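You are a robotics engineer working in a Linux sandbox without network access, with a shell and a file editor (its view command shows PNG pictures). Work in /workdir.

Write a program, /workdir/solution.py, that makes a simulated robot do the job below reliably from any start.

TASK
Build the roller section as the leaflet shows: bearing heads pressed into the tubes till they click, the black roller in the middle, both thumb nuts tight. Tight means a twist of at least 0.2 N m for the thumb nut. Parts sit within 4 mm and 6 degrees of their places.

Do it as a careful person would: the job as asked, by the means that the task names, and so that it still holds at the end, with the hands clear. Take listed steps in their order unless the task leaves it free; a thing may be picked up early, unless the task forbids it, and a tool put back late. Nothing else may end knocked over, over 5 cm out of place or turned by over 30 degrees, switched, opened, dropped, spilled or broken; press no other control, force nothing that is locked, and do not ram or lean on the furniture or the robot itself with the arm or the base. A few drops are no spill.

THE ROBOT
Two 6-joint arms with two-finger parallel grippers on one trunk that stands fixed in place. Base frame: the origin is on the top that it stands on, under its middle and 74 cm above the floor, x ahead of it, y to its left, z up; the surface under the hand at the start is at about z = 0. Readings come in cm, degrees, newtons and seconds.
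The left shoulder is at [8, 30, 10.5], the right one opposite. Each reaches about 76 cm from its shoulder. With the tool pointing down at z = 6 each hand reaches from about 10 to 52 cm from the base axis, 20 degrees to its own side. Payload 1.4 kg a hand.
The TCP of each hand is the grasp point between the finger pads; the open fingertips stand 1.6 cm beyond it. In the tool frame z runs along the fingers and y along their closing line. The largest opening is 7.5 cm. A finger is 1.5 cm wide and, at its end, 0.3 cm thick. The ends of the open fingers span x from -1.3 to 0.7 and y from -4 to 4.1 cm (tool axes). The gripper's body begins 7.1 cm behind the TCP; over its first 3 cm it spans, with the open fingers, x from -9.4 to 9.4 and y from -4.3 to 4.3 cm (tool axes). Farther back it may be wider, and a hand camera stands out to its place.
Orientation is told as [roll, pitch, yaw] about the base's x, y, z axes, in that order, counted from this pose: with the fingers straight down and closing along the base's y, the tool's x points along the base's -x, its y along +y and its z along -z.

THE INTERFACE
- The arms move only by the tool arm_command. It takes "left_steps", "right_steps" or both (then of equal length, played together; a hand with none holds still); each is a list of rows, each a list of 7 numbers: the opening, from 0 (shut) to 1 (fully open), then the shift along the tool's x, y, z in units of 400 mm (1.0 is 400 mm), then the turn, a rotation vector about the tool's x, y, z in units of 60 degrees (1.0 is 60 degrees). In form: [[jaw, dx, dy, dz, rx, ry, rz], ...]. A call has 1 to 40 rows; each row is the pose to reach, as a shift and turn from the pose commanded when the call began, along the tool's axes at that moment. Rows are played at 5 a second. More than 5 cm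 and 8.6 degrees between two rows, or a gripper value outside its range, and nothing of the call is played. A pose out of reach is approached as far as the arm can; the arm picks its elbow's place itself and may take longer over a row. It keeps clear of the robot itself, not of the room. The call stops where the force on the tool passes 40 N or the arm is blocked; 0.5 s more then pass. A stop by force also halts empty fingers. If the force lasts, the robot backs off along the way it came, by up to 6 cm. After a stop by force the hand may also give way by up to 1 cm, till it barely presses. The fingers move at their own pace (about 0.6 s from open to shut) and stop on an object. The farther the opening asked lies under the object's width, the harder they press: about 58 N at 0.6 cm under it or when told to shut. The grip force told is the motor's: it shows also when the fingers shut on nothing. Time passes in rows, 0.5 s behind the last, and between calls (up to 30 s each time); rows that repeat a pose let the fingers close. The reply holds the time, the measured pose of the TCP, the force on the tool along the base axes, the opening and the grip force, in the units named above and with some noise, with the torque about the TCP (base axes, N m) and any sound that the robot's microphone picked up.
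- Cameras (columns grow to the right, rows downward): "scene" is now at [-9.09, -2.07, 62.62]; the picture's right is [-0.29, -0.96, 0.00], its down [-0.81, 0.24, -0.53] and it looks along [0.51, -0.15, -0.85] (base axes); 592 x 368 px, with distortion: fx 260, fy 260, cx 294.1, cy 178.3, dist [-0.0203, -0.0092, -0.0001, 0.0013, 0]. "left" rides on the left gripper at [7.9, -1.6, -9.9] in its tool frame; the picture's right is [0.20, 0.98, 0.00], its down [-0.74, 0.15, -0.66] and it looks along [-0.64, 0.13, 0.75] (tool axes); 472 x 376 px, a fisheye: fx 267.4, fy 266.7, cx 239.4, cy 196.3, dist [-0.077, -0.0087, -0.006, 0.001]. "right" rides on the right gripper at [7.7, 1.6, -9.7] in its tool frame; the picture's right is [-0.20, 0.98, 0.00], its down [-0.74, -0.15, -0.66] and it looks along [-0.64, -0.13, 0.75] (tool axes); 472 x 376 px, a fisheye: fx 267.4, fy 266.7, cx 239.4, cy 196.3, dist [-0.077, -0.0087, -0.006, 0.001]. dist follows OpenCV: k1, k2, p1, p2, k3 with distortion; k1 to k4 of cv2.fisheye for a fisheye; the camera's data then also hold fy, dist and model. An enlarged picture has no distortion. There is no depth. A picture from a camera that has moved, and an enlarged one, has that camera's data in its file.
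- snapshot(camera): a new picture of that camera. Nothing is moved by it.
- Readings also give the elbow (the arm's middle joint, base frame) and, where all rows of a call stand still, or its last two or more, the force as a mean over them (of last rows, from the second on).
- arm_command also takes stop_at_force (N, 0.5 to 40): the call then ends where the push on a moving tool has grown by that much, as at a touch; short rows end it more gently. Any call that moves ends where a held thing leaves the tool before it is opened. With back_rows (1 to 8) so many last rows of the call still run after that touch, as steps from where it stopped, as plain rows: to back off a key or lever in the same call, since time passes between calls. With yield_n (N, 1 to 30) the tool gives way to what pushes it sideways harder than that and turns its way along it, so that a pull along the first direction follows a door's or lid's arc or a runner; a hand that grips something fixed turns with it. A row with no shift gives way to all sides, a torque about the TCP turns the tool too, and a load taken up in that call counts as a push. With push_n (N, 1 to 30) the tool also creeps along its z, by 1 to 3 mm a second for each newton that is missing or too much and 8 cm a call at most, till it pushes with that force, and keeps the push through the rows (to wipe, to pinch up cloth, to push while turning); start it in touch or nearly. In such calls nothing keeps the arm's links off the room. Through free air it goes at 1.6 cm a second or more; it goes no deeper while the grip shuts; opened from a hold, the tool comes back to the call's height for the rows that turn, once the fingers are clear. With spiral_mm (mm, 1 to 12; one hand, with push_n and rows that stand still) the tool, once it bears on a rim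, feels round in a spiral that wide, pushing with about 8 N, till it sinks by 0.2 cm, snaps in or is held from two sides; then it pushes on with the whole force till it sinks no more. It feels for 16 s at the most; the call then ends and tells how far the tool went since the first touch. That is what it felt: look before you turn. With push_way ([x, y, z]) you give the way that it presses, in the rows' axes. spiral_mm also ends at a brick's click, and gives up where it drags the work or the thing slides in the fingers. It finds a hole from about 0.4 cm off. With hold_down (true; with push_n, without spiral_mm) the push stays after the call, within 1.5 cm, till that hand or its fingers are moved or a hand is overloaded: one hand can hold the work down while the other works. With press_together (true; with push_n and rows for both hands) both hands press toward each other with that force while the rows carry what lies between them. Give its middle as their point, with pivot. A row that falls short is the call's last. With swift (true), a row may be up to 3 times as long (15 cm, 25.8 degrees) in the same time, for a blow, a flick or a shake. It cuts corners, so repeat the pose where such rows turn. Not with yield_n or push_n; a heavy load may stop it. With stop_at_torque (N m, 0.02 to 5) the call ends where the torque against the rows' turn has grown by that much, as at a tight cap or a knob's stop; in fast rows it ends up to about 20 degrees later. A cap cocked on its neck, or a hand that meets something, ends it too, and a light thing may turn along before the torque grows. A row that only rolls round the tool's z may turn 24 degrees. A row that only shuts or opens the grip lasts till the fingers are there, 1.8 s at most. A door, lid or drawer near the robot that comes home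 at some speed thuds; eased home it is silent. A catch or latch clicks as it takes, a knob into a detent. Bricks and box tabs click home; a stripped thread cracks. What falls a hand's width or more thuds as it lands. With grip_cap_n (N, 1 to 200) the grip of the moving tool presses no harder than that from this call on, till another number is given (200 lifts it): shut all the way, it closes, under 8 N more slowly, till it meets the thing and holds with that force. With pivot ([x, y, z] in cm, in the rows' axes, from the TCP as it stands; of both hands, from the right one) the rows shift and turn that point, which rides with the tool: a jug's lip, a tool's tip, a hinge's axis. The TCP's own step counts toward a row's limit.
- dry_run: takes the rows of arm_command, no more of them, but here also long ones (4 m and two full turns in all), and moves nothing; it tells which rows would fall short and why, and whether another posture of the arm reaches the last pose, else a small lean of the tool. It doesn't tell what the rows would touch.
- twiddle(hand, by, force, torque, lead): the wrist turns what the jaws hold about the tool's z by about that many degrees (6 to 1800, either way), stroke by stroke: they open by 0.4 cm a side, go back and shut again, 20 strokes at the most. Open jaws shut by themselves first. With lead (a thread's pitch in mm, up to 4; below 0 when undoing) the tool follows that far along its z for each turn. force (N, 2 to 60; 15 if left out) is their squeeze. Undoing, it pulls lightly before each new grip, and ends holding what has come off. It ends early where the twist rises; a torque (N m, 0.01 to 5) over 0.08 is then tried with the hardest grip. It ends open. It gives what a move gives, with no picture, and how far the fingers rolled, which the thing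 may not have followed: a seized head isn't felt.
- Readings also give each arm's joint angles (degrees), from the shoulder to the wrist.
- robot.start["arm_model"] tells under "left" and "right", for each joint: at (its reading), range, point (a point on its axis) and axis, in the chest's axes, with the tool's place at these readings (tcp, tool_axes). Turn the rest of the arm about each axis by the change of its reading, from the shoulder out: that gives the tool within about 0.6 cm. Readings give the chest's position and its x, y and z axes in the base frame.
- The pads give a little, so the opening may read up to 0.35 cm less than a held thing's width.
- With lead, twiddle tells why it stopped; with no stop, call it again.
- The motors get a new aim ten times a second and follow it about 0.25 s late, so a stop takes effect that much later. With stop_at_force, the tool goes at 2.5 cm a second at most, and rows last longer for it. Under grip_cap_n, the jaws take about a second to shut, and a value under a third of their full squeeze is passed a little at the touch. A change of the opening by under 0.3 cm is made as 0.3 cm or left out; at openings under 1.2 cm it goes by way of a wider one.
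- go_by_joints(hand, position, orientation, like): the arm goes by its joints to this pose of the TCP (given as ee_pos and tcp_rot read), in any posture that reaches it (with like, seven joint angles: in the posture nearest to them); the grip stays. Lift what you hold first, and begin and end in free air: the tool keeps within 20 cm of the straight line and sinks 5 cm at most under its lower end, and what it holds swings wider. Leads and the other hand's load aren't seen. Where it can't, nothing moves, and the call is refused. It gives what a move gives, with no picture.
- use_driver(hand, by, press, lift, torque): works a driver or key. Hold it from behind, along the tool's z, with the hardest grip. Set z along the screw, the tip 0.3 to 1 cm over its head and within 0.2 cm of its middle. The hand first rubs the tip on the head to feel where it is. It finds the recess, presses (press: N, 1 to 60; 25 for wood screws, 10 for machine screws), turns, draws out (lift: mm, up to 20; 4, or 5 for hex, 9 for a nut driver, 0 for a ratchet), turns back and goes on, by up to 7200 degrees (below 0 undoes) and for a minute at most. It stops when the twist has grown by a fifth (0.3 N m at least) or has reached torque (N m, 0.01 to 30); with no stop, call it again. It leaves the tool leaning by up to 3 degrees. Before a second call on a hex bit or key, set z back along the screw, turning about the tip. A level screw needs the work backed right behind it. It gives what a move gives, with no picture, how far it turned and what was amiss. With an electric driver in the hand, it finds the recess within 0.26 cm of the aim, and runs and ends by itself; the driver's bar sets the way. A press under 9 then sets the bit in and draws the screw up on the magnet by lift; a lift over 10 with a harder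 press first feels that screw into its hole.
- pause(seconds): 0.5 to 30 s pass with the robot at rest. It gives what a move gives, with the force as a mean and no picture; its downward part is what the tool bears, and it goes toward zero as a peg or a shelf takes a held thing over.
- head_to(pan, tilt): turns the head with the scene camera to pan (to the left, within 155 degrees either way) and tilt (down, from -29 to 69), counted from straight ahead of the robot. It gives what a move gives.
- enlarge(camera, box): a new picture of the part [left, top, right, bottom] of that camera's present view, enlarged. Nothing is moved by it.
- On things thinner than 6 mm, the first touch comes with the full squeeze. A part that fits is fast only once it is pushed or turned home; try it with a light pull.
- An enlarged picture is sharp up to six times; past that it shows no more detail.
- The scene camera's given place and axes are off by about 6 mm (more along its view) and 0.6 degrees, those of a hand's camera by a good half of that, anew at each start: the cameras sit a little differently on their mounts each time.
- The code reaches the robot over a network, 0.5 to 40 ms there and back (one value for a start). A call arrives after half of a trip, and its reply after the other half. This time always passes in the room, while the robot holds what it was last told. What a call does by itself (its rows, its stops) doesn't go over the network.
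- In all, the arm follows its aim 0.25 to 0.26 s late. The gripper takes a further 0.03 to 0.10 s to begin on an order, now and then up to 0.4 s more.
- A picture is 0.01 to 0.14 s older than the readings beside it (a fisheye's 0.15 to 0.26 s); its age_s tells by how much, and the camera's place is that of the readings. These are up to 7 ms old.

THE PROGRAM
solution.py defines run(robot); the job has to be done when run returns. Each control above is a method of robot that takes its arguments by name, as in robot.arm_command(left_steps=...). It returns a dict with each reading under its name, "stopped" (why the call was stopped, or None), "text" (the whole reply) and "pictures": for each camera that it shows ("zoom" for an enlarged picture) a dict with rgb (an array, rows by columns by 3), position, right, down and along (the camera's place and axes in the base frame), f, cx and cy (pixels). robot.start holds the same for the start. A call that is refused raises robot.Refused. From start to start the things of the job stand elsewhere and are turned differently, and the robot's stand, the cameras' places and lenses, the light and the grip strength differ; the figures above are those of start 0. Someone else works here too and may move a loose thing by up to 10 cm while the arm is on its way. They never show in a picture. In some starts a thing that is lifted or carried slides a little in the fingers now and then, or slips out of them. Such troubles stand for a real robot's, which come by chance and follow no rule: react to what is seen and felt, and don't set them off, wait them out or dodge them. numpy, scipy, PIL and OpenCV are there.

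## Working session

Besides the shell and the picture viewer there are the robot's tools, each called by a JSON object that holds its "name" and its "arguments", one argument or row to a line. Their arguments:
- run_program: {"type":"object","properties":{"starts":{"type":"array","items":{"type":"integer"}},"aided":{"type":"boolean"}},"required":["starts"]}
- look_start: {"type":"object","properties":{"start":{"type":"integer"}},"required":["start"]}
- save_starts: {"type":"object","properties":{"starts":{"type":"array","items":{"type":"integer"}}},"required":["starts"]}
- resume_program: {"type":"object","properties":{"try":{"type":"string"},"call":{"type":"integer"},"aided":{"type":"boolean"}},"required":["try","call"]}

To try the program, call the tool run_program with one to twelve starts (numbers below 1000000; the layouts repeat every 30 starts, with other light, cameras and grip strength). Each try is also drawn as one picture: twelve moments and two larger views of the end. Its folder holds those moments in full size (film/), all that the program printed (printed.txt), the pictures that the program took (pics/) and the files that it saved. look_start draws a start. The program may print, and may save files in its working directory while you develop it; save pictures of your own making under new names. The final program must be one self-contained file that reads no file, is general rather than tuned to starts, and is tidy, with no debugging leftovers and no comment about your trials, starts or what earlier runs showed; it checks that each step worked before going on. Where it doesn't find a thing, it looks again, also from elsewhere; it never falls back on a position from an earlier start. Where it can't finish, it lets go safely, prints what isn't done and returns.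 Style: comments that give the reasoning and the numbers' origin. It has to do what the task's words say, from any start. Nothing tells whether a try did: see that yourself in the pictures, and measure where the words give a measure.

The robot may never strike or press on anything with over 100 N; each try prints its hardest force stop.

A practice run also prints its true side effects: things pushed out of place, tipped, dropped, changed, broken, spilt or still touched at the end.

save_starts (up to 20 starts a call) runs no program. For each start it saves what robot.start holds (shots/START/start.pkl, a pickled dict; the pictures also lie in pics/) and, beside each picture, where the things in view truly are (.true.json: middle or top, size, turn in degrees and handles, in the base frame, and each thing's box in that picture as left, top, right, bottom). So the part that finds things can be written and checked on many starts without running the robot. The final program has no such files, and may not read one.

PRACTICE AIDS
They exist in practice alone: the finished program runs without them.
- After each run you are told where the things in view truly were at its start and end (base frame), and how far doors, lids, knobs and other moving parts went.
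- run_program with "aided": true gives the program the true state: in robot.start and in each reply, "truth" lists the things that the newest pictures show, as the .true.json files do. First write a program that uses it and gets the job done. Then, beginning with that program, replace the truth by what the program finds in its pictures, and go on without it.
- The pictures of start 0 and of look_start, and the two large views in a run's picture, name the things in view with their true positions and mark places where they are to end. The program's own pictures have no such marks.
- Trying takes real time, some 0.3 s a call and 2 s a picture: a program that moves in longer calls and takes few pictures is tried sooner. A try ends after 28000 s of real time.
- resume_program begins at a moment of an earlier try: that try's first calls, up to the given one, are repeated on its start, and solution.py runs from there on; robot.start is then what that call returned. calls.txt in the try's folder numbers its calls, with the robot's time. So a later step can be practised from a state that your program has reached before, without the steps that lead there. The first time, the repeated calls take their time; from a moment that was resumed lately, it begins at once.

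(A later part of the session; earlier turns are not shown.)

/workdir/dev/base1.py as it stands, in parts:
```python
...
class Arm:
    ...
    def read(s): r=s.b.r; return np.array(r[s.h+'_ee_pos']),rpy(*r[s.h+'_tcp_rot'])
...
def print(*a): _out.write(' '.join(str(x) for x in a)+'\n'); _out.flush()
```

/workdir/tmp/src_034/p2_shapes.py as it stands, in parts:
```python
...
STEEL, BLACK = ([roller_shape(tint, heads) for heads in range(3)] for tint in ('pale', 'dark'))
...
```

View /workdir/tmp/m.png

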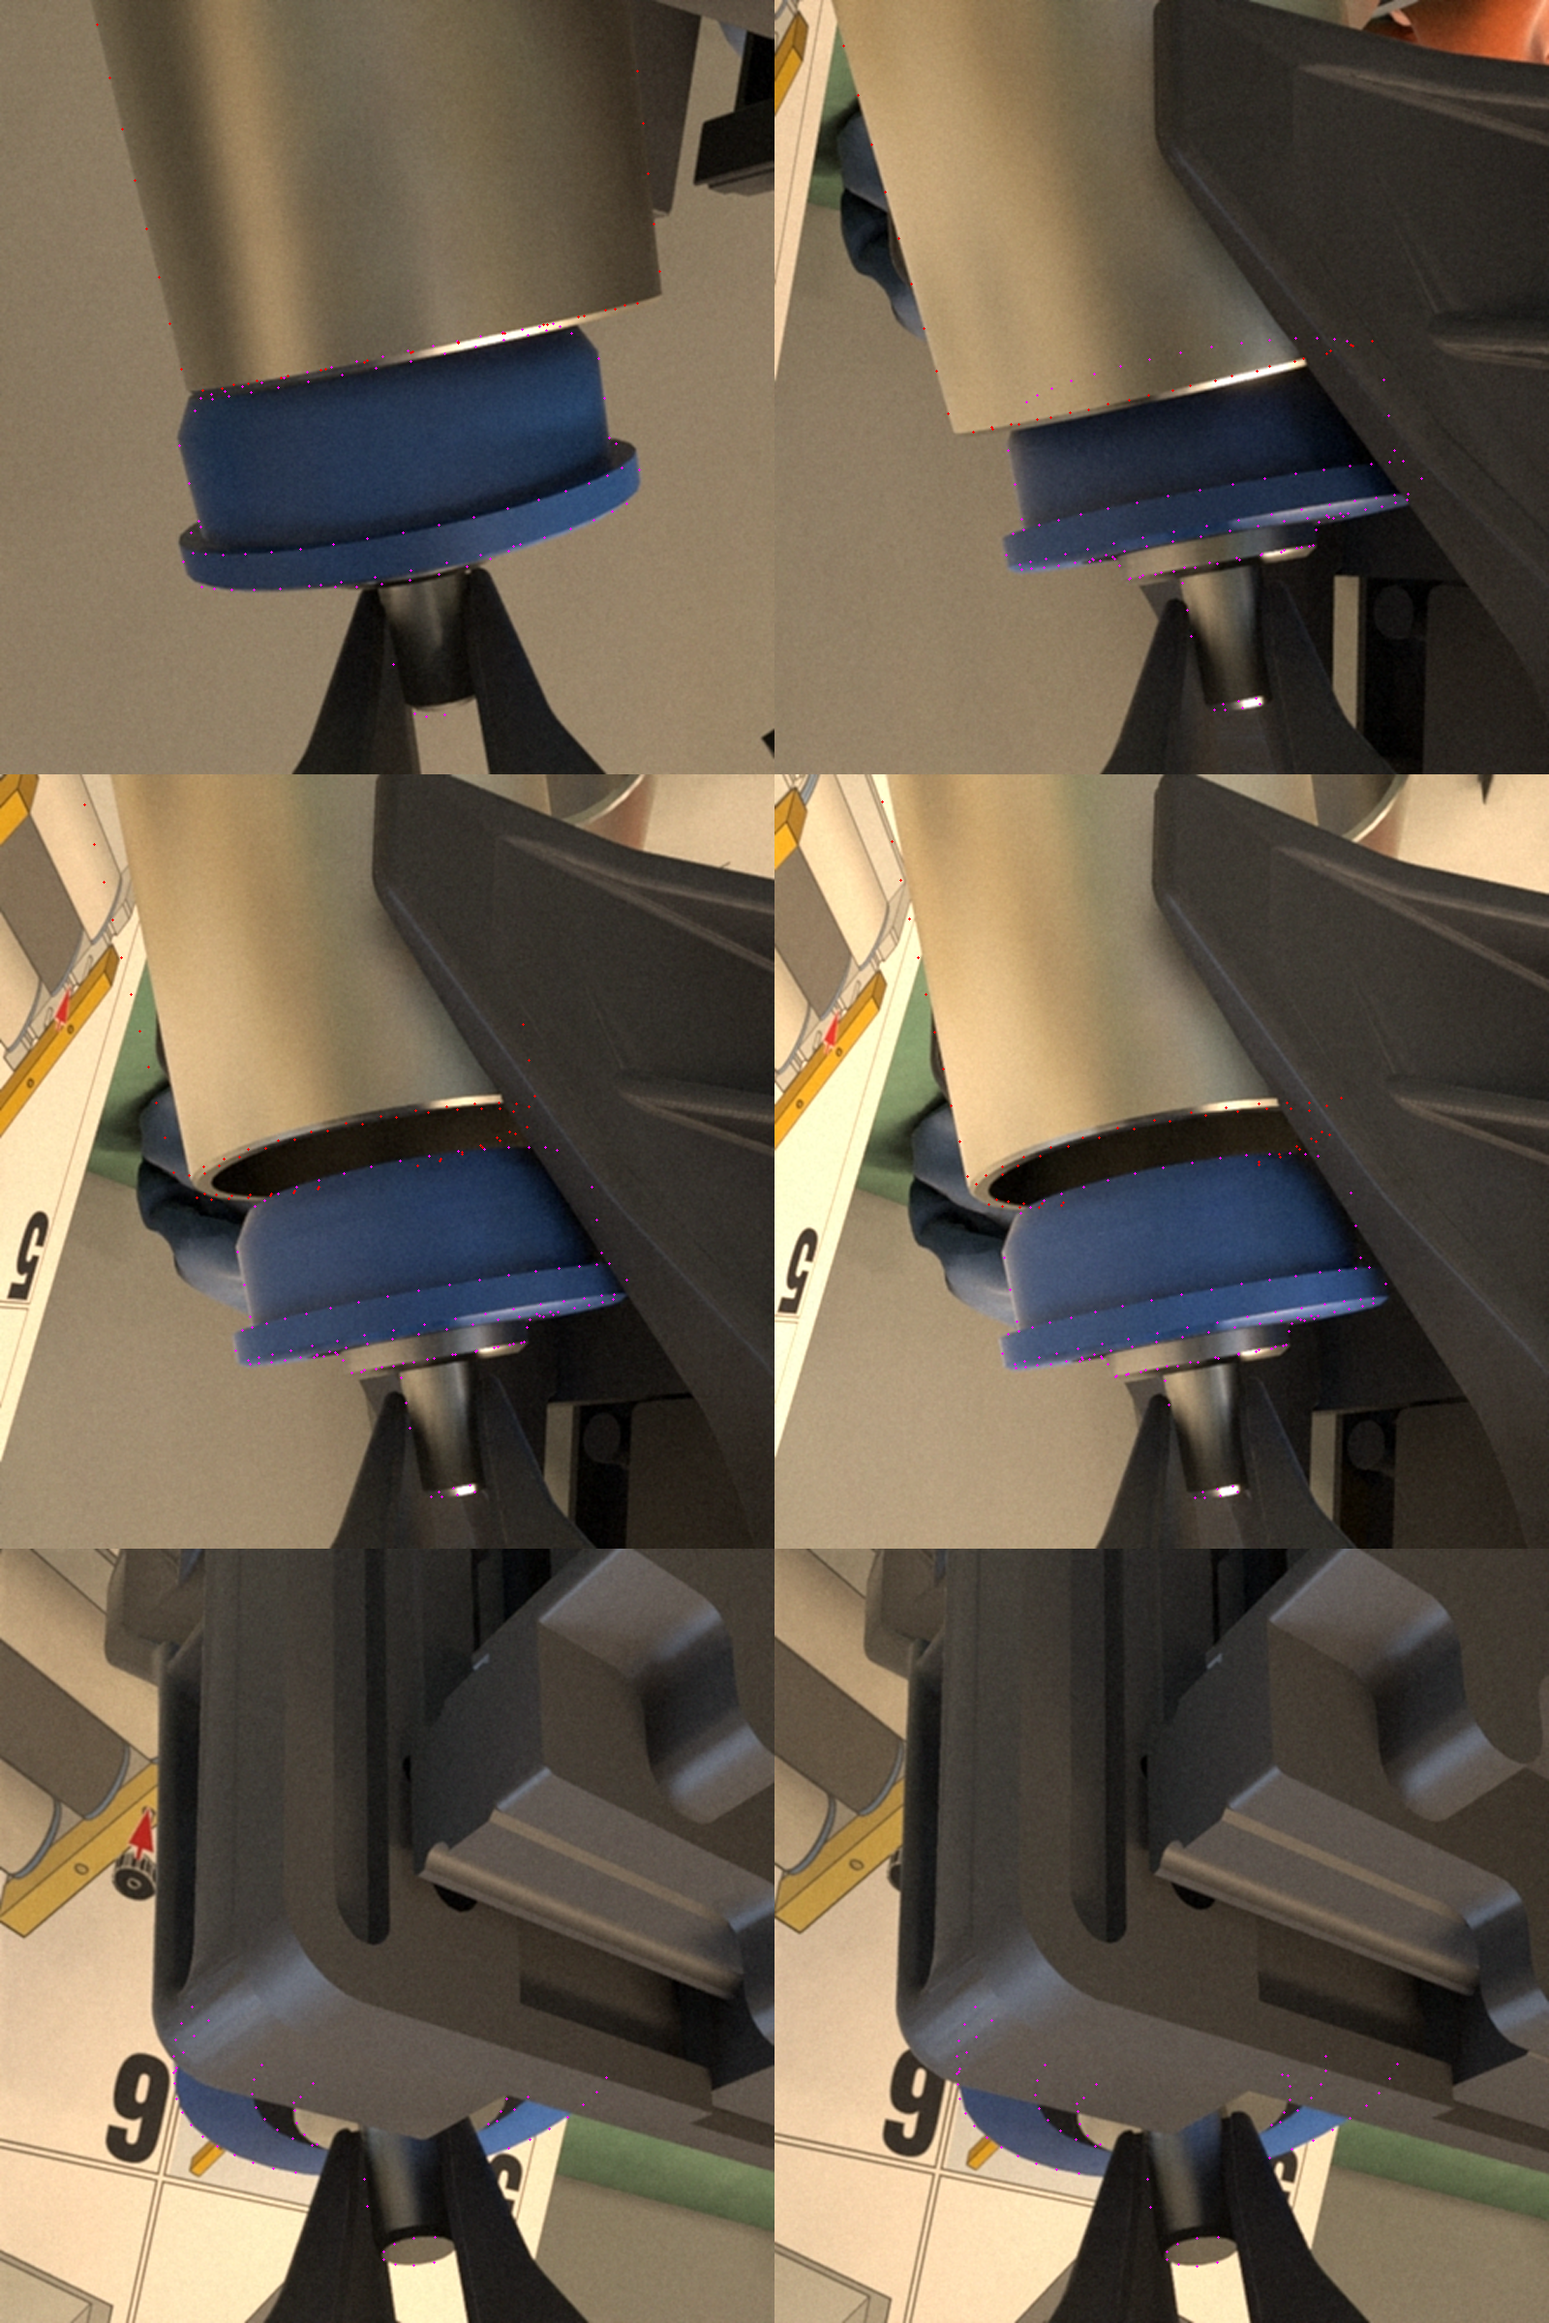

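```bash
cd /workdir; for d in runs/03[2-4]_start*; do echo "$d $(grep -m1 '] frame ' $d/out.txt | cut -d' ' -f4-7) | $(grep 'plans' $d/out.txt | python3 -c "
import sys,re
print(' '.join('%.0f'%min(map(float,re.findall(r'inf|[\d.]+',l.split('plans')[1]))) for l in sys.stdin))") | $(grep 'hover right bearing' $d/out.txt | sed 's/.*bearing head //' | awk '{gsub(/[][]/," "); if ($4>11) printf "%.0f,%.0f:%.2f ",$2,$3,$10}')"; done
```

```text
runs/032_start32 [38.72 -9.7  -0.89] | 5 4 5 4 5 4 | 22,-9:-0.94 22,-9:-0.87 22,-9:-0.94 22,-9:-0.87 22,-9:-0.94 22,-9:-0.87 
runs/032_start35 [37.82 -6.28 -0.12] [ | 5 4 5 4 5 4 | 22,-9:-0.94 22,-9:-0.87 22,-9:-0.94 22,-9:-0.87 22,-9:-0.94 22,-9:-0.87 
runs/032_start37 [35.19 -7.97  0.23] | 5 4 5 4 5 4 | 20,-11:-0.94 20,-11:-0.86 20,-11:-0.94 20,-11:-0.87 20,-11:-0.94 20,-11:-0.87 
runs/032_start38 [ 31.54 -11.55  | 6 4 4 5 4 5 4 | 16,-7:-0.95 16,-3:-0.87 14,1:-0.95 16,-7:-0.88 14,1:-0.95 16,-7:-0.78 
runs/032_start39 [33.62 -0.47  0.46] | 6 4 6 4 6 4 | 18,-5:-0.94 14,-7:-0.87 18,-5:-0.94 14,-7:-0.87 18,-5:-0.94 14,-7:-0.95 
runs/032_start42 [39.75  1.47 -1.3 | 5 5 4 4 5 5 5 4 4 5 4 | 24,-5:-0.94 24,-5:-0.87 20,-11:-0.94 24,-5:-0.87 24,-5:-0.94 24,-5:-0.86 
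runs/032_start43 [36.06 -7.2  -0.32] | 4 4 4 4 4 4 4 4 4 4 4 | 22,-9:-0.95 18,-9:-0.88 22,-9:-0.95 22,-9:-0.87 22,-9:-0.94 18,-9:-0.94 
runs/032_start45 [ 27.2  -13.06 | 6 5 5 5 5 5 5 5 | 20,-1:-0.94 20,-1:-0.87 12,1:-0.94 20,-1:-0.87 12,-3:-0.87 12,1:-0.94 20,-1:-0.87 
runs/032_start47 [37.57  8.82 -0.47] | 6 4 6 4 6 4 | 20,-7:-0.87 20,-7:-0.87 20,-7:-0.87 20,-7:-0.87 20,-7:-0.87 20,-7:-0.87 
runs/032_start49 [ 37.39 -13.74  | 5 4 5 5 4 5 5 4 4 | 22,-7:-0.94 22,-7:-0.87 22,-7:-0.94 22,-7:-0.94 18,-7:-0.87 22,-7:-0.94 22,-7:-0.94 18,-7:-0.87 
runs/033_start43  |  | 
runs/034_start60 [39.4  -7.31  | 4 4 4 4 4 4 | 22,-9:-0.94 22,-9:-0.94 22,-9:-0.94 22,-9:-0.94 22,-9:-0.94 22,-9:-0.94 
runs/034_start61 [ 31.62 -12.95  | 6 5 6 6 5 5 6 5 | 18,-3:-0.94 18,-3:-0.87 18,-3:-0.94 18,-3:-0.88 18,-3:-0.95 18,-3:-0.94 
runs/034_start63 [34.33 -4.98 -0.76] [ | 5 4 5 4 5 4 | 18,-9:-0.95 18,-9:-0.87 18,-9:-0.94 18,-9:-0.87 18,-9:-0.95 18,-9:-0.88 
runs/034_start64 [38.43 -7.17 -0.32] [0.99 | 5 4 5 5 4 5 4 | 22,-9:-0.87 22,-9:-0.87 22,-9:-0.86 22,-9:-0.87 18,-5:-0.87 22,-9:-0.87 22,-9:-0.87 
runs/034_start66 [28.87 -7.13  0.1 | 10 9 9 9 5 5 5 5 5 5 5 | 52,23:-0.34 44,-1:-0.34 44,-1:-0.52 44,-1:-0.53 44,-1:-0.87 44,-1:-0.87 44,-1:-0.87 44,-1:-0.86 44,-1:-0.87 44,-1:-0.87 44,-1:-0.86 
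runs/034_start70 [34.36 -3.76  0.02] | 5 4 5 4 4 5 4 | 20,-11:-0.87 18,-7:-0.87 20,-11:-0.87 18,-7:-0.87 20,-11:-0.87 18,-7:-0.88 
runs/034_start71 [34.11 -4.38  0.01] | 5 4 5 4 5 4 | 18,-9:-0.95 18,-9:-0.88 18,-9:-0.94 18,-9:-0.87 18,-9:-0.94 18,-9:-0.87 
runs/034_start74 [ 25.16 -12.74  | 6 5 6 6 4 6 4 4 | 42,-17:-0.87 42,-17:-0.86 42,-17:-0.86 42,-17:-0.87 44,-9:-0.87 42,-17:-0.87 44,-9:-0.86 44,-9:-0.87 
runs/034_start76 [35.32  2.24 -0.06] | 5 4 5 4 5 4 | 22,-9:-0.94 22,-9:-0.87 22,-9:-0.94 22,-9:-0.87 22,-9:-0.95 22,-9:-0.87 
runs/034_start78 [25.93  1.92 -0.47] | 6 4 7 5 7 5 | 46,-7:-0.87 46,-7:-0.87 46,-5:-0.87 46,-5:-0.87 46,-5:-0.87 46,-5:-0.87 
```

```bash
cd /workdir; cat src/p5_find.py; cat src/p1*.py src/p0*.py
```

```text
# ---------------------------------------------------------------- finding things in the survey

class Thing:
    def __init__(self, shape, T):
        self.shape, self.T = shape, T
        self.cradles = []       # of a board: where tubes can lie on it, in its own frame

    @property
    def kind(self):
        return KINDS.get(self.shape)

    @property
    def name(self):
        return self.kind.name if self.kind else 'frame'

    def distance(self, points):
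        return self.shape.distance(carry(inverse(self.T), points))

    def bounds(self):
        middle, half = self.middle(), np.abs(self.T[:3, :3]) @ (self.shape.high - self.shape.low) / 2
        return middle - half, middle + half

    def skin(self):
        return carry(self.T, self.shape.skin)

    def sunk(self, other):
        """Whether it lies deeper in another thing than an error of sight explains."""
        return other.distance(self.skin()).min() < -.7

    def middle(self):
        return carry(self.T, self.shape.middle[None])[0]


GRID_STEP = .25
GRID = np.stack(np.meshgrid(np.arange(-10, 70, GRID_STEP), np.arange(-85, 70, GRID_STEP), indexing='ij'), -1)
TOP_AREA = np.array([(2, -68), (57, 52)])      # the part of the top that is searched


def attitudes(tilts, step, turn=360, rolls=(0,)):
    """Orientations in which a thing may lie: its z axis tilted and turned about the vertical, in degrees."""
    return [spin(Z, yaw * DEG) @ spin(Y, tilt * DEG) @ spin(Z, roll * DEG) for tilt in tilts for roll in rolls
            for yaw in (np.arange(0, turn, step) if tilt % 180 else [0])]


def resting(shape, attitude, place, floor):
    """The pose with the shape's middle over a place and its lowest point on a floor."""
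    points = carry(attitude, np.vstack([shape.points, shape.skin]))
    middle = carry(attitude, shape.middle[None])[0]
    return shifted(attitude, np.r_[place[:2] - middle[:2], floor - points[:, 2].min()])


def match_map(view, shape, ways, floor, known):
    """For each orientation and each place of the grid, how well the shape's edges and colours match there.

    The picture is first laid onto the level plane through the shape's middle. In that plane the shape looks
    the same all over a block of 14 cm, so one template serves a whole block.
    """
    eye, level = view.T[:3, 3], floor + Thing(shape, resting(shape, ways[0], 0 * Z, 0)).middle()[2]
    pixels = view.project(pose(level * Z), np.dstack([GRID, 0 * GRID[..., 0]]))
    blur = view.lens.focal[0] / (1.25 * eye[2]) * (.13 + .008 * shape.size)
    maps = np.float32(1 / (1 + (view.sample(view.to_edge, pixels, slice(None)) / blur) ** 2))
    colour = view.sample(view.colours[next(filter(None, shape.tints))], pixels) & view.lens.covers(pixels)
    spots = np.argwhere(colour)
    colour[tuple(spots.T)] = view.shows(pose(level * Z), np.c_[GRID[colour], np.zeros(len(spots))], known, near=True)
    stands_out = np.float32(colour) - cv2.blur(np.float32(colour), (int(2 * shape.size / GRID_STEP),) * 2)
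    side = int(14 / GRID_STEP)
    windows = np.lib.stride_tricks.sliding_window_view(np.concatenate([maps, stands_out[None]]), (side, side), (1, 2))
    scores = np.zeros((len(ways),) + colour.shape, np.float16)
    first, last = ((TOP_AREA - GRID[0, 0]) / GRID_STEP).astype(int)
    for i in range(first[0], last[0], side):
        for j in range(first[1], last[1], side):
            if colour[i - 4:i + side + 4, j - 4:j + side + 4].sum() < 30:
                continue
            place = GRID[i + side // 2, j + side // 2]
            for k, way in enumerate(ways):
                T = resting(shape, way, place, floor)
                points, normals = view.edges(shape, T, hidden=True)
                patch = view.patches(shape, T, hidden=True)[0]
                # The edges across the main direction count as much as those along it, or any straight rim would match.
                main, bins = np.abs(normals @ np.linalg.eigh(normals.T @ normals)[1][:, 1]) > .7, view.bins(normals)
                for points, layers in ((points[main], bins[main]), (points[~main], bins[~main]), (patch, [view.BINS] * len(patch))):
                    pick = np.linspace(0, len(points) - 1, min(len(points), 32)).astype(int)
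                    rays = carry(T, points[pick]) - eye
                    cells = ((eye + rays * (level - eye[2]) / rays[:, 2:])[:, :2] - place) / GRID_STEP + (i, j)
                    cells = np.clip(np.rint(cells).astype(int), 0, np.array(windows.shape[1:3]) - 1)
                    found = windows[np.array(layers, int)[pick], cells[:, 0], cells[:, 1]]
                    scores[k, i:i + side, j:j + side] += .5 * found.sum(0) / max(len(pick), 1)
    return scores


def find(view, shape, ways, count, known, cov, floor=BOARD_TOP / 2):
    """Up to `count` things of a shape in the view, best first, leaving out what is known already."""
    scores = match_map(view, shape, ways, floor, known)
    best = np.float32(scores.max(0))
    peaks = np.argwhere((best >= cv2.dilate(best, np.ones((7, 7)))) & (best > .5))
    things = []
    for rank, (i, j) in enumerate(peaks[np.argsort(-best[tuple(peaks.T)])][:2 * count + 5]):
        near, tried, top = scores[:, i - 2:i + 3, j - 2:j + 3].max((1, 2)), [], 0
        for k in np.argsort(-near):
            # The map tells little of how a small thing lies, so at the best places many ways are tried.
            enough = len(tried) >= (30 if rank < count and top < SURE + .15 else 4)
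            if not enough and near[k] > near.max() - .25 and all(norm(gap(ways[k], way)) > 10 * DEG for way in tried):
                tried.append(ways[k])
                sight = fit(view, shape, resting(shape, ways[k], GRID[i, j], floor), cov, known)
                thing = Thing(shape, sight.T)
                shown = sight.count / len(view.edges(shape, sight.T, hidden=True)[0])
                thing.score, thing.cov = (sight.score - .5 * (sight.edges - sight.weakest)) * shown ** .2, sight.cov
                if not any(thing.sunk(other) for other in known if BOARD not in (shape, other.shape)):
                    things.append(thing)
                    top = max(top, thing.score)
    found, twins = [], [other for other in known if other.shape is shape]
    for thing in sorted(things, key=lambda thing: -thing.score):
        # What fills the same part of the picture as a known twin or a better match is the same thing.
        if view.shows(np.eye(4), 2 * thing.skin() - view.T[:3, 3], twins + found).mean() > .5:
            found.append(thing)
    return found[:count]


def laid_flat(T, eye):
    """A pose moved along the line of sight onto the top, and made level."""
    return pose(eye + (T[:3, 3] - eye) * eye[2] / (eye[2] - T[2, 3]), np.arctan2(T[1, 0], T[0, 0]) * Z)


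def level(view, flats, things):
    """Correct the camera's pose, given to 0.6 cm and 0.6 degrees, so that the flat things stand on the top."""
    def residuals(step):
        out = [step / np.repeat([.6, .6 * DEG], 3)]
        for thing in flats:
            T = nudged(view.T, step) @ inverse(view.T) @ thing.T
            root = np.linalg.cholesky((thing.cov + spread(.05, .2))[2:5, 2:5])
            out.append(np.linalg.solve(root, [T[2, 3], -T[1, 2], T[0, 2]]))
        return np.concatenate(out)

    camera = nudged(view.T, least_squares(residuals, np.zeros(6), loss='soft_l1').x)
    for thing in things:
        thing.T = camera @ inverse(view.T) @ thing.T
    for thing in flats:
        thing.T = laid_flat(thing.T, camera[:3, 3])
    view.T = camera


def set_down(thing, eye, supports):
    """A picture tells a distance poorly: move the thing along the line of sight, up to 2.5 cm, till it rests."""
    ray = unit(thing.middle() - eye)
    points = carry(thing.T, np.vstack([thing.shape.points, thing.shape.skin]))
    shifts = np.arange(-2.5, 2.5, .05)
    moved = points + np.multiply.outer(shifts, ray)[:, None]
    free = np.min([moved[..., 2]] + [support.distance(moved) for support in supports], (0, 2)) > 0
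    touches = shifts[:-1][free[:-1] & ~free[1:]]
    if len(touches):
        thing.T = shifted(thing.T, min(touches, key=abs) * ray)


# ---------------------------------------------------------------- poses

def pose(place=(0, 0, 0), turn=(0, 0, 0)):
    """Poses from places and rotation vectors; both may be arrays of them."""
    place, turn = np.broadcast_arrays(np.asarray(place, float), np.asarray(turn, float))
    out = np.zeros(place.shape[:-1] + (4, 4))
    out[..., :3, :3] = Rotation.from_rotvec(turn.reshape(-1, 3).copy()).as_matrix().reshape(turn.shape + (3,))
    out[..., :3, 3] = place
    out[..., 3, 3] = 1
    return out


def spin(axis, angles):
    return pose(turn=np.multiply.outer(angles, axis))


def inverse(T):
    return np.linalg.inv(T)


def carry(T, points):
    """Points (n x 3) given in the frame T, in the outer frame; T may be an array of poses."""
    return points @ np.swapaxes(T[..., :3, :3], -1, -2) + T[..., None, :3, 3]


def rotvec(R):
    return Rotation.from_matrix(R.reshape(-1, 3, 3)).as_rotvec().reshape(R.shape[:-2] + (3,))


def nudged(T, step):
    """T shifted by step[:3] and turned about its own origin by step[3:], in the outer axes."""
    out = pose(turn=step[..., 3:]) @ T
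    out[..., :3, 3] = T[..., :3, 3] + step[..., :3]
    return out


def gap(T, base):
    """The step that nudges base to T."""
    turn = rotvec(T[..., :3, :3] @ np.swapaxes(base[..., :3, :3], -1, -2))
    return np.concatenate([T[..., :3, 3] - base[..., :3, 3], turn], -1)


def shifted(T, by):
    return pose(by) @ T


def norm(v):
    return np.sqrt(np.einsum('...i,...i', v, v))


def unit(v):
    return v / (norm(v)[..., None] + 1e-12)


def angle(a, b):
    return np.arccos(np.clip(np.sum(unit(a) * unit(b), -1), -1, 1))


def pointed(T, direction):
    """T turned the shortest way so that its z axis lies along direction."""
    axis = np.cross(T[:3, 2], direction) + 1e-9 * T[:3, 0]
    return nudged(T, np.r_[0, 0, 0, unit(axis) * angle(T[:3, 2], direction)])


def nearest_turn(T, like):
    """T turned about its own z axis so that it is most like another pose."""
    return shifted(pointed(like, T[:3, 2]), T[:3, 3] - like[:3, 3])


def spread(shift, degrees, axes=None):
    """Covariance of a pose from its standard deviations, along the axes of the pose `axes` if given."""
    cov = np.diag(np.r_[np.broadcast_to(shift, 3), np.broadcast_to(degrees, 3) * DEG] ** 2)
    both = np.kron(np.eye(2), np.eye(3) if axes is None else axes[:3, :3])
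    return both @ cov @ both.T


def slopes(function, at, step=1e-4):
    """Jacobian by differences; the derivatives run along the last axis."""
    base = function(at)
    return np.stack([(function(at + step * e) - base) / step for e in np.eye(len(at))], -1)


"""Build the roller section with two arms.

Lengths are in cm, angles in radians, forces in N. A pose is a 4 x 4 matrix in the base frame.
"""
import copy
from contextlib import suppress

import cv2
import numpy as np
from scipy.optimize import least_squares
from scipy.sparse.csgraph import dijkstra
from scipy.spatial.distance import cdist
from scipy.spatial.transform import Rotation

DEG = np.pi / 180
X, Y, Z = np.eye(3)
RANDOM = np.random.default_rng(0)


class Setback(Exception):
    """A step did not go as planned; it is tried anew from what is seen then."""
```

```bash
cd /workdir; diff tmp/src_032/p7_cell.py src/p7_cell.py; grep -n "hover right bearing\|hover left.*tube\|plans" runs/032_start45/out.txt | cut -c1-150 | head -40
```

```text
71a72,77
>     def hazard(self, thing, places):
>         """How bad it would be to lose a thing at some places: high up, near the top's edges, or over the frame."""
>         aside = norm(places[..., :2] - np.clip(places[..., :2], *(TOP_AREA + [[12], [-12]])))
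>         over_frame = (np.abs(carry(inverse(self.frame.T), places)[..., :2]) < (FRAME_END, WALL_IN)).all(-1)
>         return (np.maximum(places[..., 2] - 10, 0) + aside) / 3 + over_frame * (20 if thing.shape is NUT else 2)
> 
104c110
<         """The whole top, four times enlarged, with both arms out of the way."""
---
>         """The top, four times enlarged, with both arms out of the way; if a part is lost, also right before the robot."""
113a120
>         rows = 3 if self.frame and any(shape in KINDS for shape in self.missing) else 2
115c122,123
<                  for u in range(int(np.clip(left, 0, 20)), 450, 142) for v in (int(top), int(top) + 88)]
---
>                  for u in range(int(np.clip(left, 0, 20)), 450, 142)
>                  for v in np.minimum(int(top) + 88 * np.arange(rows), self.scene_lens.size[1] - 92).tolist()]
135a144,146
>         def merit(match):       # the farther off, the likelier a chance match
>             return match.score - .15 * min(norm(gap(match.T, thing.T)[:3]), 1.5)
> 
138c149
<         for wider, penalty in ((1, 0), (9, .07), (9, .07)):
---
>         for wider in (1, 9, 9):
140,141c151
<                 rival = fit(view, thing.shape, thing.T, wider * cov, others)
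<                 sight = rival if rival.score - penalty > sight.score else sight
---
>                 sight = max(sight, fit(view, thing.shape, thing.T, wider * cov, others), key=merit)
248,249c258,260
<         bare = view.sample(view.colours['top'], pixels) & view.lens.covers(pixels)
<         heaped = ~bare & (points[..., 0] > 12)
---
>         ahead = points[..., 0] > 12        # of the arms' feet
>         bare = view.sample(view.colours['top'], pixels) & view.lens.covers(pixels) & ahead
>         heaped = ~bare & ahead
40:[80|137] plans [6.32 6.57 7.05 8.02 7.09 7.72]
56:[101|174] hover left steel tube 3.18 [20.  -1.   6.5] [0. 0. 1.] [-0.26 -0.95 -0.17]
61:[110|194] hover right bearing head 2.00 [19.83 -1.04 12.96] [-0.    0.01  1.  ] [ 0.18  0.28 -0.94]
76:[129|227] plans [4.68 5.08 4.78 5.68 5.45 5.37]
77:[129|227] hover left steel tube 9.72 [38.33  8.87  3.82] [-0.03  1.    0.02] [ 0.01 -0.15 -0.99]
97:[161|288] hover left steel tube 3.37 [20.   -1.    8.95] [ 0. -0. -1.] [-0.26 -0.97 -0.01]
100:[167|303] hover right bearing head 2.59 [19.77 -0.98 15.39] [-0.02  0.02  1.  ] [ 0.03  0.48 -0.87]
118:[189|340] hover left steel tube 3.64 [38.33  8.87  3.82] [ 0.03 -1.   -0.02] [ 0.    0.07 -1.  ]
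128:[207|376] hover left steel tube 1.03 [ 34.96 -11.28   4.1 ] [ 0.22 -0.98  0.  ] [ 0.07 -0.33 -0.94]
176:[255|445] plans [6.32 5.93 6.65 5.49 6.12 6.3 ]
201:[278|477] plans [6.32 5.93 6.65 5.49 6.12 6.3 ]
216:[299|520] hover left black tube 2.63 [12.   1.   6.5] [0. 0. 1.] [-0.67 -0.67 -0.34]
222:[308|538] hover right bearing head 2.09 [11.81  1.23 12.95] [0.   0.01 1.  ] [ 0.09  0.32 -0.94]
237:[327|571] plans [4.68 5.08 4.78 5.68 5.45 5.37]
238:[327|571] hover left black tube 4.99 [30.37  7.22  3.78] [-0.03  1.    0.02] [ 0.02 -0.31 -0.95]
257:[357|624] hover left black tube 1.70 [20.   -1.    8.95] [ 0. -0. -1.] [-0.26 -0.95 -0.18]
262:[365|640] hover right bearing head 2.82 [19.81 -0.99 15.38] [0.   0.01 1.  ] [ 0.35  0.34 -0.87]
277:[382|660] plans [4.68 5.08 4.78 5.68 5.45 5.37]
285:[392|684] hover left black tube 2.04 [12.   -3.    8.95] [ 0. -0. -1.] [-0.26 -0.95 -0.18]
291:[401|702] hover right bearing head 2.79 [11.85 -3.02 15.38] [0.   0.01 1.  ] [ 0.    0.49 -0.87]
309:[423|739] hover left black tube 5.27 [38.33  8.87  3.82] [-0.03  1.    0.02] [ 0.02 -0.23 -0.97]
321:[444|784] hover left black tube 0.71 [ 27.65 -12.94   4.1 ] [-0.22  0.98 -0.  ] [ 0.08 -0.33 -0.94]
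365:[491|845] plans [6.32 5.93 6.65 5.49 6.12 6.3 ]
381:[512|887] hover left steel tube 2.36 [12.   1.   6.5] [0. 0. 1.] [-0.67 -0.66 -0.35]
385:[519|904] hover right bearing head 2.18 [12.    1.13 12.94] [ 0.02 -0.    1.  ] [ 0.06  0.33 -0.94]
399:[537|936] plans [4.68 5.08 4.78 5.68 5.45 5.37]
400:[537|936] hover left steel tube 4.45 [30.37  7.22  3.78] [-0.03  1.    0.02] [ 0.02 -0.31 -0.95]
418:[566|987] hover left steel tube 1.60 [20.   -1.    8.95] [ 0. -0. -1.] [-0.26 -0.95 -0.18]
422:[573|1001] hover right bearing head 2.84 [19.9  -1.02 15.37] [0.   0.01 1.  ] [ 0.35  0.35 -0.87]
436:[591|1034] hover left steel tube 3.34 [30.37  7.22  3.78] [ 0.03 -1.   -0.02] [-0.    0.18 -0.98]
```

```bash
cd /workdir; cat > tmp/p1.py <<'E'
exec(open('/workdir/tmp/w.py').read())
import io
def load(path):
    class U(pickle.Unpickler):
        def persistent_load(s,k): return None if k=='robot' else eval(k)
        def find_class(s,m,n): return globals()[n] if isinstance(globals().get(n),type) and not m.startswith(('numpy','scipy')) else super().find_class(m,n)
    return U(open(path,'rb')).load()
for _k,_l in (('STEEL',STEEL),('BLACK',BLACK)):
    for _i,_s in enumerate(_l): _s.key=f'{_k}[{_i}]'
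def true_error(*a): return ''
E
cat > tmp/p2.py <<'E'
exec(open('/workdir/tmp/p1.py').read())
c=load('/workdir/runs/034_start66/ck80.pkl')
b=c.bare; xs=np.unique(b[:,0]); ys=np.unique(b[:,1]); ys=ys[(ys>-40)&(ys<40)]
print('   ',' '.join('%3d'%y for y in ys[::-1]))
for x in xs[(xs>4)&(xs<58)][::-1]: print('%3d'%x,' '.join('%3.0f'%b[(b[:,0]==x)&(b[:,1]==y),3][0] for y in ys[::-1]))
print(c.left.true.foot[:3,3], c.right.true.foot[:3,3], c.leaflet.T[:3,3], c.frame.T[:3,3])
E
OMP_NUM_THREADS=1 python tmp/p2.py
```

```text
     39  37  35  33  31  29  27  25  23  21  19  17  15  13  11   9   7   5   3   1  -1  -3  -5  -7  -9 -11 -13 -15 -17 -19 -21 -23 -25 -27 -29 -31 -33 -35 -37 -39
 56   0   0   1   3   5   7   9   9   9   7   5   3   1   0   0   0   0   0   0   0   0   0   0   0   0   0   0   0   0   0   0   0   0   0   0   0   2   4   5   7
 54   0   0   1   3   5   7   8   7   7   6   5   3   1   0   0   0   0   0   0   0   0   0   0   0   0   0   0   0   0   0   0   0   0   0   0   0   2   4   6   7
 52   0   0   1   3   5   6   6   5   5   4   4   4   2   0   0   0   0   0   0   0   0   0   0   0   0   0   0   0   0   0   0   0   0   0   0   1   3   5   6   6
 50   0   2   3   4   4   4   4   4   3   2   2   2   2   0   0   0   0   0   0   0   0   0   0   0   0   0   0   0   0   0   0   0   0   0   0   2   3   4   4   4
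 48   0   2   2   2   2   2   2   2   1   0   0   0   0   0   0   0   1   2   2   2   2   2   2   2   2   2   2   2   2   2   2   1   1   0   0   0   2   2   2   2
 46   0   2   2   0   0   0   0   0   0   0   0   0   0   0   0   0   0   2   4   4   4   4   4   4   4   3   1   1   2   4   2   0   0   0   0   0   0   0   0   0
 44   0   2   2   0   0   0   0   0   0   0   0   0   0   0   0   0   0   2   2   3   4   4   4   3   3   2   1   0   2   4   2   0   0   0   0   0   0   0   0   0
 42   2   3   2   0   0   0   0   0   0   0   0   0   0   0   0   0   0   1   0   2   2   2   2   2   1   1   0   0   2   3   2   0   0   0   0   0   0   0   0   0
 40   4   4   2   0   0   0   0   0   0   0   0   0   0   0   0   0   0   2   0   1   0   0   0   0   0   0   0   0   0   2   2   0   0   0   0   0   0   0   0   0
 38   2   4   2   0   0   0   0   0   0   0   0   0   0   0   0   0   0   2   0   0   0   0   0   0   0   0   0   0   1   3   2   0   0   0   0   0   0   0   0   0
 36   1   2   2   0   0   0   0   0   0   0   0   0   0   0   0   0   0   2   0   0   0   0   0   0   0   0   0   0   0   2   2   0   0   0   0   0   0   0   0   0
 34   0   1   2   0   0   0   0   0   0   0   0   0   0   0   0   0   0   2   0   0   0   0   0   0   0   0   0   0   0   2   2   0   0   0   0   0   0   0   0   0
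 32   0   0   1   0   0   0   0   0   0   0   0   0   0   0   0   0   0   2   0   0   0   0   0   0   0   0   0   0   0   2   2   0   0   0   0   0   0   0   0   0
 30   0   1   0   0   0   0   0   0   0   0   0   0   0   0   0   0   0   2   1   0   0   0   0   0   0   0   0   0   0   2   2   0   0   0   0   0   0   0   0   0
 28   0   2   1   0   0   0   0   0   0   0   0   0   0   0   0   0   0   2   1   0   0   0   0   0   0   0   0   0   0   1   2   0   0   0   0   0   0   0   0   0
 26   1   2   2   0   0   0   0   0   0   0   0   0   0   0   0   0   0   2   2   0   0   0   0   0   0   0   0   0   0   1   2   0   0   0   0   0   0   0   0   0
 24   2   4   2   0   0   0   0   0   0   0   0   0   0   0   0   0   0   2   2   0   0   0   0   0   0   0   0   0   0   0   1   0   0   0   0   0   0   0   0   0
 22   4   4   2   0   0   0   0   0   0   0   0   0   0   0   0   0   0   2   2   0   0   0   0   0   0   0   0   0   0   0   1   0   0   0   0   0   0   0   0   0
 20   5   4   2   0   0   0   0   0   0   0   0   0   0   0   0   0   0   2   2   0   0   0   0   0   0   0   0   0   0   2   0   0   0   0   0   0   0   0   0   0
 18   4   4   3   2   2   2   2   2   2   2   2   2   2   2   2   2   2   3   3   1   0   0   0   0   0   0   1   1   2   3   2   0   0   2   2   2   2   2   2   2
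 16   2   3   3   3   4   4   4   4   4   4   4   4   4   4   4   4   4   4   4   3   1   1   2   2   2   2   3   3   3   4   3   2   2   3   4   4   3   2   2   2
 14   0   1   1   1   2   2   2   2   2   2   2   2   2   2   2   2   2   2   2   2   2   2   2   2   2   2   2   2   2   2   2   2   2   2   2   2   1   1   0   0
 12   0   0   0   0   0   0   0   0   0   0   0   0   0   0   0   0   0   0   0   0   0   0   0   0   0   0   0   0   0   0   0   0   0   0   0   0   0   0   0   0
 10   0   0   0   0   0   0   0   0   0   0   0   0   0   0   0   0   0   0   0   0   0   0   0   0   0   0   0   0   0   0   0   0   0   0   0   0   0   0   0   0
  8   0   0   0   0   0   0   0   0   0   0   0   0   0   0   0   0   0   0   0   0   0   0   0   0   0   0   0   0   0   0   0   0   0   0   0   0   0   0   0   0
  6   0   0   0   0   0   0   0   0   0   0   0   0   0   0   0   0   0   0   0   0   0   0   0   0   0   0   0   0   0   0   0   0   0   0   0   0   0   0   0   0
[ 7.55 29.95 -0.26] [  7.81 -29.68  -0.29] [49.87 -7.95  0.45] [28.74 -6.76  0.  ]
```

```bash
cd /workdir; for s in 60 61 63 64 70 71 74 76 78; do echo == $s; grep -n SETBACK runs/034_start$s/out.txt | cut -c1-200; done; f(){ awk -F'[][|]' -v a=$2 -v b=$3 '$2>=a && $2<=b' runs/034_start$1/out.txt | grep -v settle | grep -v 'stops so far: [0-9]*$' | cut -c1-220; }; n=$(grep -m1 'SETBACK the side guide does not' runs/034_start61/out.txt | sed 's/\[//;s/|.*//'); f 61 $((n-130)) $((n+60)) | grep -v 'sight \(thumb\)'
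```

```text
== 60
== 61
176:[259|491] SETBACK the left arm stopped: stopped in row 9 (left hand): the held thing left the tool; the commanded pose is now the measured one
247:[359|668] SETBACK the right arm stopped: stopped in row 10 (right hand): the held thing left the tool; the commanded pose is now the measured one
565:[772|1355] SETBACK the side guide does not go into its place
== 63
== 64
200:[285|508] SETBACK the black tube is not where it should be
== 70
233:[334|607] SETBACK the left arm stopped: stopped in row 7 (left hand): the held thing left the tool; the commanded pose is now the measured one
532:[729|1304] SETBACK the right arm stopped: stopped in row 11 (right hand): the held thing left the tool; the commanded pose is now the measured one
== 71
== 74
271:[367|610] SETBACK the bearing head does not click home
449:[611|1047] SETBACK the right arm stopped: stopped in row 8 (right hand): the held thing left the tool; the commanded pose is now the measured one
593:[811|1388] SETBACK the right arm stopped: stopped in row 8 (right hand): the held thing left the tool; the commanded pose is now the measured one
== 76
485:[668|1190] SETBACK the right arm stopped: stopped in row 5 (right hand): the held thing left the tool; the commanded pose is now the measured one
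== 78
115:[184|346] SETBACK the left arm stopped: stopped in row 17 (left hand): the arm was blocked; the commanded pose is now the measured one
[642|1161]   sight steel tube 0.83 0.60 164 [ 0.04  0.   -0.01] 0.11 err[0.17 0.14 0.03] t91
[642|1161]   descent steel tube [0.08 0.06 0.61 0.05 0.06 0.8 ] [0.6, 1.8, -5.3]
[646|1167]   sight steel tube 0.72 0.60 164 [ 0.04  0.01 -0.  ] 0.08 err[0.03 0.31 0.1 ] t90
[646|1167]   descent steel tube [-0.1   0.13  0.13 -0.06  0.12  0.02] [1.8, 2.0, 0.4]
[651|1173]   sight steel tube 0.83 0.73 188 [ 0.   -0.01 -0.02] 0.45 err[0.03 0.3  0.07] t90
[651|1173] CHECKPOINT done 3
[660|1180]   sight frame 0.67 0.97 802 [-0.08  0.01  0.12] 0.17 err[-0.15  0.23  0.21] t0
[660|1180]   sight frame 0.91 1.00 83 [-0.38 -0.17  0.73] 1.06 err[ 7.23 34.92 -0.98] t0
[660|1180]   sight side guide 0.97 1.00 182 [-0.11  0.13  0.17] 0.20 err[-0.39  0.28  0.25] t0
[660|1180]   sight frame 0.98 1.00 108 [ 0.03  0.01 -0.05] 0.01 err[ 2.29 27.05 -3.85] t0
[660|1180]   sight frame 0.94 0.99 82 [ 0.05 -0.04 -0.06] 0.08 err[  0.5  -27.59  -3.86] t0
[660|1180] prod right 1.26 [ 37.21 -22.71   7.48] [ 0.04  0.17 -0.98] -0.00
[665|1197]   prodded [ 0.11  0.92 -0.1 ] -0.92 [-2.9, -4.4, -1.4]
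[666|1200] prod right 1.02 [ 29.94 -20.84   7.5 ] [ 0.  0. -1.] -0.00
[670|1207]   prodded [ 0.09  0.67 -0.06] -0.68 [-2.1, -5.5, 0.1]
[671|1211] prod right 1.12 [ 22.56 -19.51   7.48] [ 0.04  0.17 -0.98] -0.00
[675|1218]   prodded [ 0.15  0.88 -0.09] -0.89 [-1.9, -4.7, -1.1]
[676|1222] pick right side guide [ 32.72 -45.55   2.47] 2.31 2.72 [-1.    0.    3.75] [1. 0. 0.]
[679|1228]   sight side guide 0.89 1.00 133 [ 0.09 -0.06  0.1 ] 0.60 err[-0.19  0.09  0.17] t0
[682|1233]   took side guide 1.76 1.80 [-0.05  0.02 -0.06]
[685|1237]   sight side guide 0.92 1.00 82 [-0.04 -0.04 -0.06] 0.28 err[-0.24  0.17  0.19] t2
[685|1237] hover right side guide 1.40 [ 29.99 -20.6    6.2 ] [ 0.98 -0.21  0.  ] [-0.   -0.02 -1.  ]
[688|1242]   sight side guide 0.93 0.98 82 [-0.   -0.03  0.01] 0.37 err[-0.07  0.3   0.09] t0
[688|1242]   sight frame 0.74 1.00 405 [-0.04  0.1   0.06] 0.06 err[-0.09  0.32  0.15] t0
[695|1251]   sight side guide 0.92 1.00 85 [ 0.01 -0.19 -0.11] 1.00 err[-0.05  0.06 -0.04] t1
[695|1251]   descent side guide [-0.   -0.38  1.87 -0.   -0.38  1.87 -0.   -0.38  1.87 -0.   -0.39  1.73] [-1.0, -0.7, 0.0]
[696|1251]   sight side guide 0.92 1.00 85 [-0.04 -0.18  0.01] 0.18 err[-0.04  0.06 -0.04] t1
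[696|1251]   sight frame 0.73 1.00 328 [0.   0.1  0.01] 0.14 err[-0.05  0.33  0.1 ] t0
[706|1265]   sight side guide 0.88 1.00 81 [-0.06 -0.05  0.12] 0.91 err[-0.05  0.25  0.01] t5
[706|1265]   descent side guide [-0.02  0.04  1.09 -0.02  0.02  1.1 ] [2.2, 0.6, 4.6]
[709|1269]   sight side guide 0.90 1.00 83 [-0.   -0.16 -0.08] 0.67 err[-0.12  0.12 -0.03] t1
[709|1269]   sight frame 0.74 1.00 364 [-0.03  0.13  0.02] 0.09 err[-0.09  0.35  0.11] t0
[719|1282]   sight side guide 0.87 1.00 81 [-0.04 -0.05  0.11] 0.77 err[-0.03  0.25  0.11] t5
[719|1282]   descent side guide [0.02 0.01 1.06 0.02 0.   1.11] [3.2, 2.0, 4.2]
[722|1287]   sight side guide 0.91 1.00 83 [-0.   -0.16 -0.1 ] 0.55 err[-0.09  0.14  0.09] t1
[722|1287]   sight frame 0.75 1.00 340 [-0.02  0.16  0.07] 0.06 err[-0.08  0.37  0.16] t0
[732|1299]   sight side guide 0.89 1.00 80 [-0.03 -0.05  0.08] 0.34 err[-0.07  0.29  0.06] t5
[732|1299]   descent side guide [-0.01  0.01  0.99 -0.    0.05  0.99] [1.6, 1.4, 2.0]
[735|1304]   sight side guide 0.90 1.00 83 [-0.01 -0.15 -0.08] 0.59 err[-0.09  0.19 -0.  ] t0
[735|1304]   sight frame 0.76 0.97 347 [-0.01  0.18  0.05] 0.07 err[-0.06  0.4   0.14] t0
[745|1317]   sight side guide 0.91 0.98 81 [-0.05 -0.06  0.18] 1.75 err[-0.02  0.33  0.02] t6
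[745|1317]   descent side guide [-0.03  0.04  1.27 -0.02  0.08  1.47] [2.3, -1.1, 4.7]
[748|1322]   sight side guide 0.90 1.00 83 [-0.01 -0.16 -0.08] 0.52 err[-0.04  0.23 -0.01] t0
[748|1322]   sight frame 0.75 1.00 319 [0.01 0.21 0.08] 0.09 err[-0.05  0.42  0.17] t0
[758|1335]   sight side guide 0.88 0.98 81 [-0.05 -0.05  0.14] 1.32 err[0.   0.4  0.08] t6
[758|1335]   descent side guide [-0.06  0.1   1.23 -0.06  0.1   1.39] [2.4, -1.2, 4.1]
[761|1340]   sight side guide 0.88 0.90 81 [-0.02 -0.04 -0.01] 0.29 err[-0.01  0.33  0.08] t0
[761|1340]   sight frame 0.76 0.97 354 [0.01 0.21 0.08] 0.07 err[-0.04  0.42  0.17] t0
[771|1352]   sight side guide 0.90 0.93 79 [-0.03 -0.05  0.34] 4.09 err[-0.03  0.39  0.12] t5
[771|1352]   descent side guide [-0.07  0.15  0.85 -0.05  0.15  1.44] [2.5, -2.0, 5.6]
[772|1355] SETBACK the side guide does not go into its place
[785|1363]   sight frame 0.64 0.97 800 [-0.13  0.08  0.19] 0.20 err[-0.18  0.31  0.28] t0
[785|1363]   sight frame 0.90 1.00 83 [-0.38 -0.17  0.73] 1.08 err[ 7.23 34.92 -0.98] t0
[785|1363]   sight frame 0.98 1.00 108 [ 0.03  0.01 -0.05] 0.01 err[ 2.29 27.05 -3.85] t0
[785|1363] hover right side guide 1.43 [ 29.99 -20.6    6.2 ] [ 0.98 -0.21  0.  ] [ 0.1  -0.02 -0.99]
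[788|1372]   sight side guide 0.90 0.98 84 [-0.02 -0.04 -0.02] 0.14 err[-0.05  0.25  0.14] t0
[788|1372]   sight frame 0.71 1.00 395 [0.04 0.12 0.07] 0.10 err[-0.02  0.34  0.16] t0
[794|1379]   sight side guide 0.91 1.00 84 [-0.01 -0.05 -0.  ] 0.16 err[-0.06  0.19  0.06] t0
[794|1379]   descent side guide [ 0.01 -0.05  1.88  0.01 -0.05  1.88  0.01 -0.05  1.88  0.01 -0.04  1.9 ] [-0.2, -0.4, 0.3]
[795|1379]   sight side guide 0.90 1.00 84 [-0.01 -0.05  0.  ] 0.15 err[-0.06  0.19  0.06] t0
[795|1379]   sight frame 0.74 1.00 324 [0.02 0.09 0.01] 0.12 err[-0.03  0.32  0.1 ] t0
[801|1388]   sight side guide 0.83 0.90 82 [ 0.01 -0.05  0.02] 0.22 err[-0.04  0.18  0.04] t0
[801|1388]   descent side guide [-0.06 -0.14  0.   -0.06 -0.12  0.04] [-1.1, 0.7, 7.3]
[807|1396]   sight side guide 0.92 1.00 132 [0.13 0.08 0.05] 0.73 err[0.05 0.11 0.06] t0
[807|1396] CHECKPOINT done 4
[816|1401]   sight frame 0.56 0.82 873 [-0.01  0.08  0.04] 0.25 err[-0.09  0.25  0.13] t0
[816|1401]   sight frame 0.91 1.00 83 [-0.38 -0.17  0.73] 1.08 err[ 7.23 34.92 -0.98] t0
[816|1401]   sight frame 0.98 1.00 108 [ 0.03  0.01 -0.04] 0.01 err[ 2.29 27.05 -3.84] t0
[816|1401]   sight frame 0.95 0.99 83 [ 0.05 -0.05 -0.06] 0.08 err[  0.5  -27.59  -3.86] t0
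[816|1401] prod right 2.11 [40.75 -6.18  7.48] [ 0.08  0.15 -0.98] 0.26
[821|1418]   prodded [-0.36 -0.87 -0.33] -0.92 [2.4, 4.9, 0.6]
[822|1421] prod right 1.12 [33.5  -4.6   7.48] [ 0.04  0.17 -0.98] 0.00
[828|1430]   prodded [-0.27 -0.95 -0.29] -0.99 [2.8, 4.5, 0.5]
[829|1434] prod right 1.08 [26.17 -3.    7.48] [ 0.04  0.17 -0.98] 0.00
```

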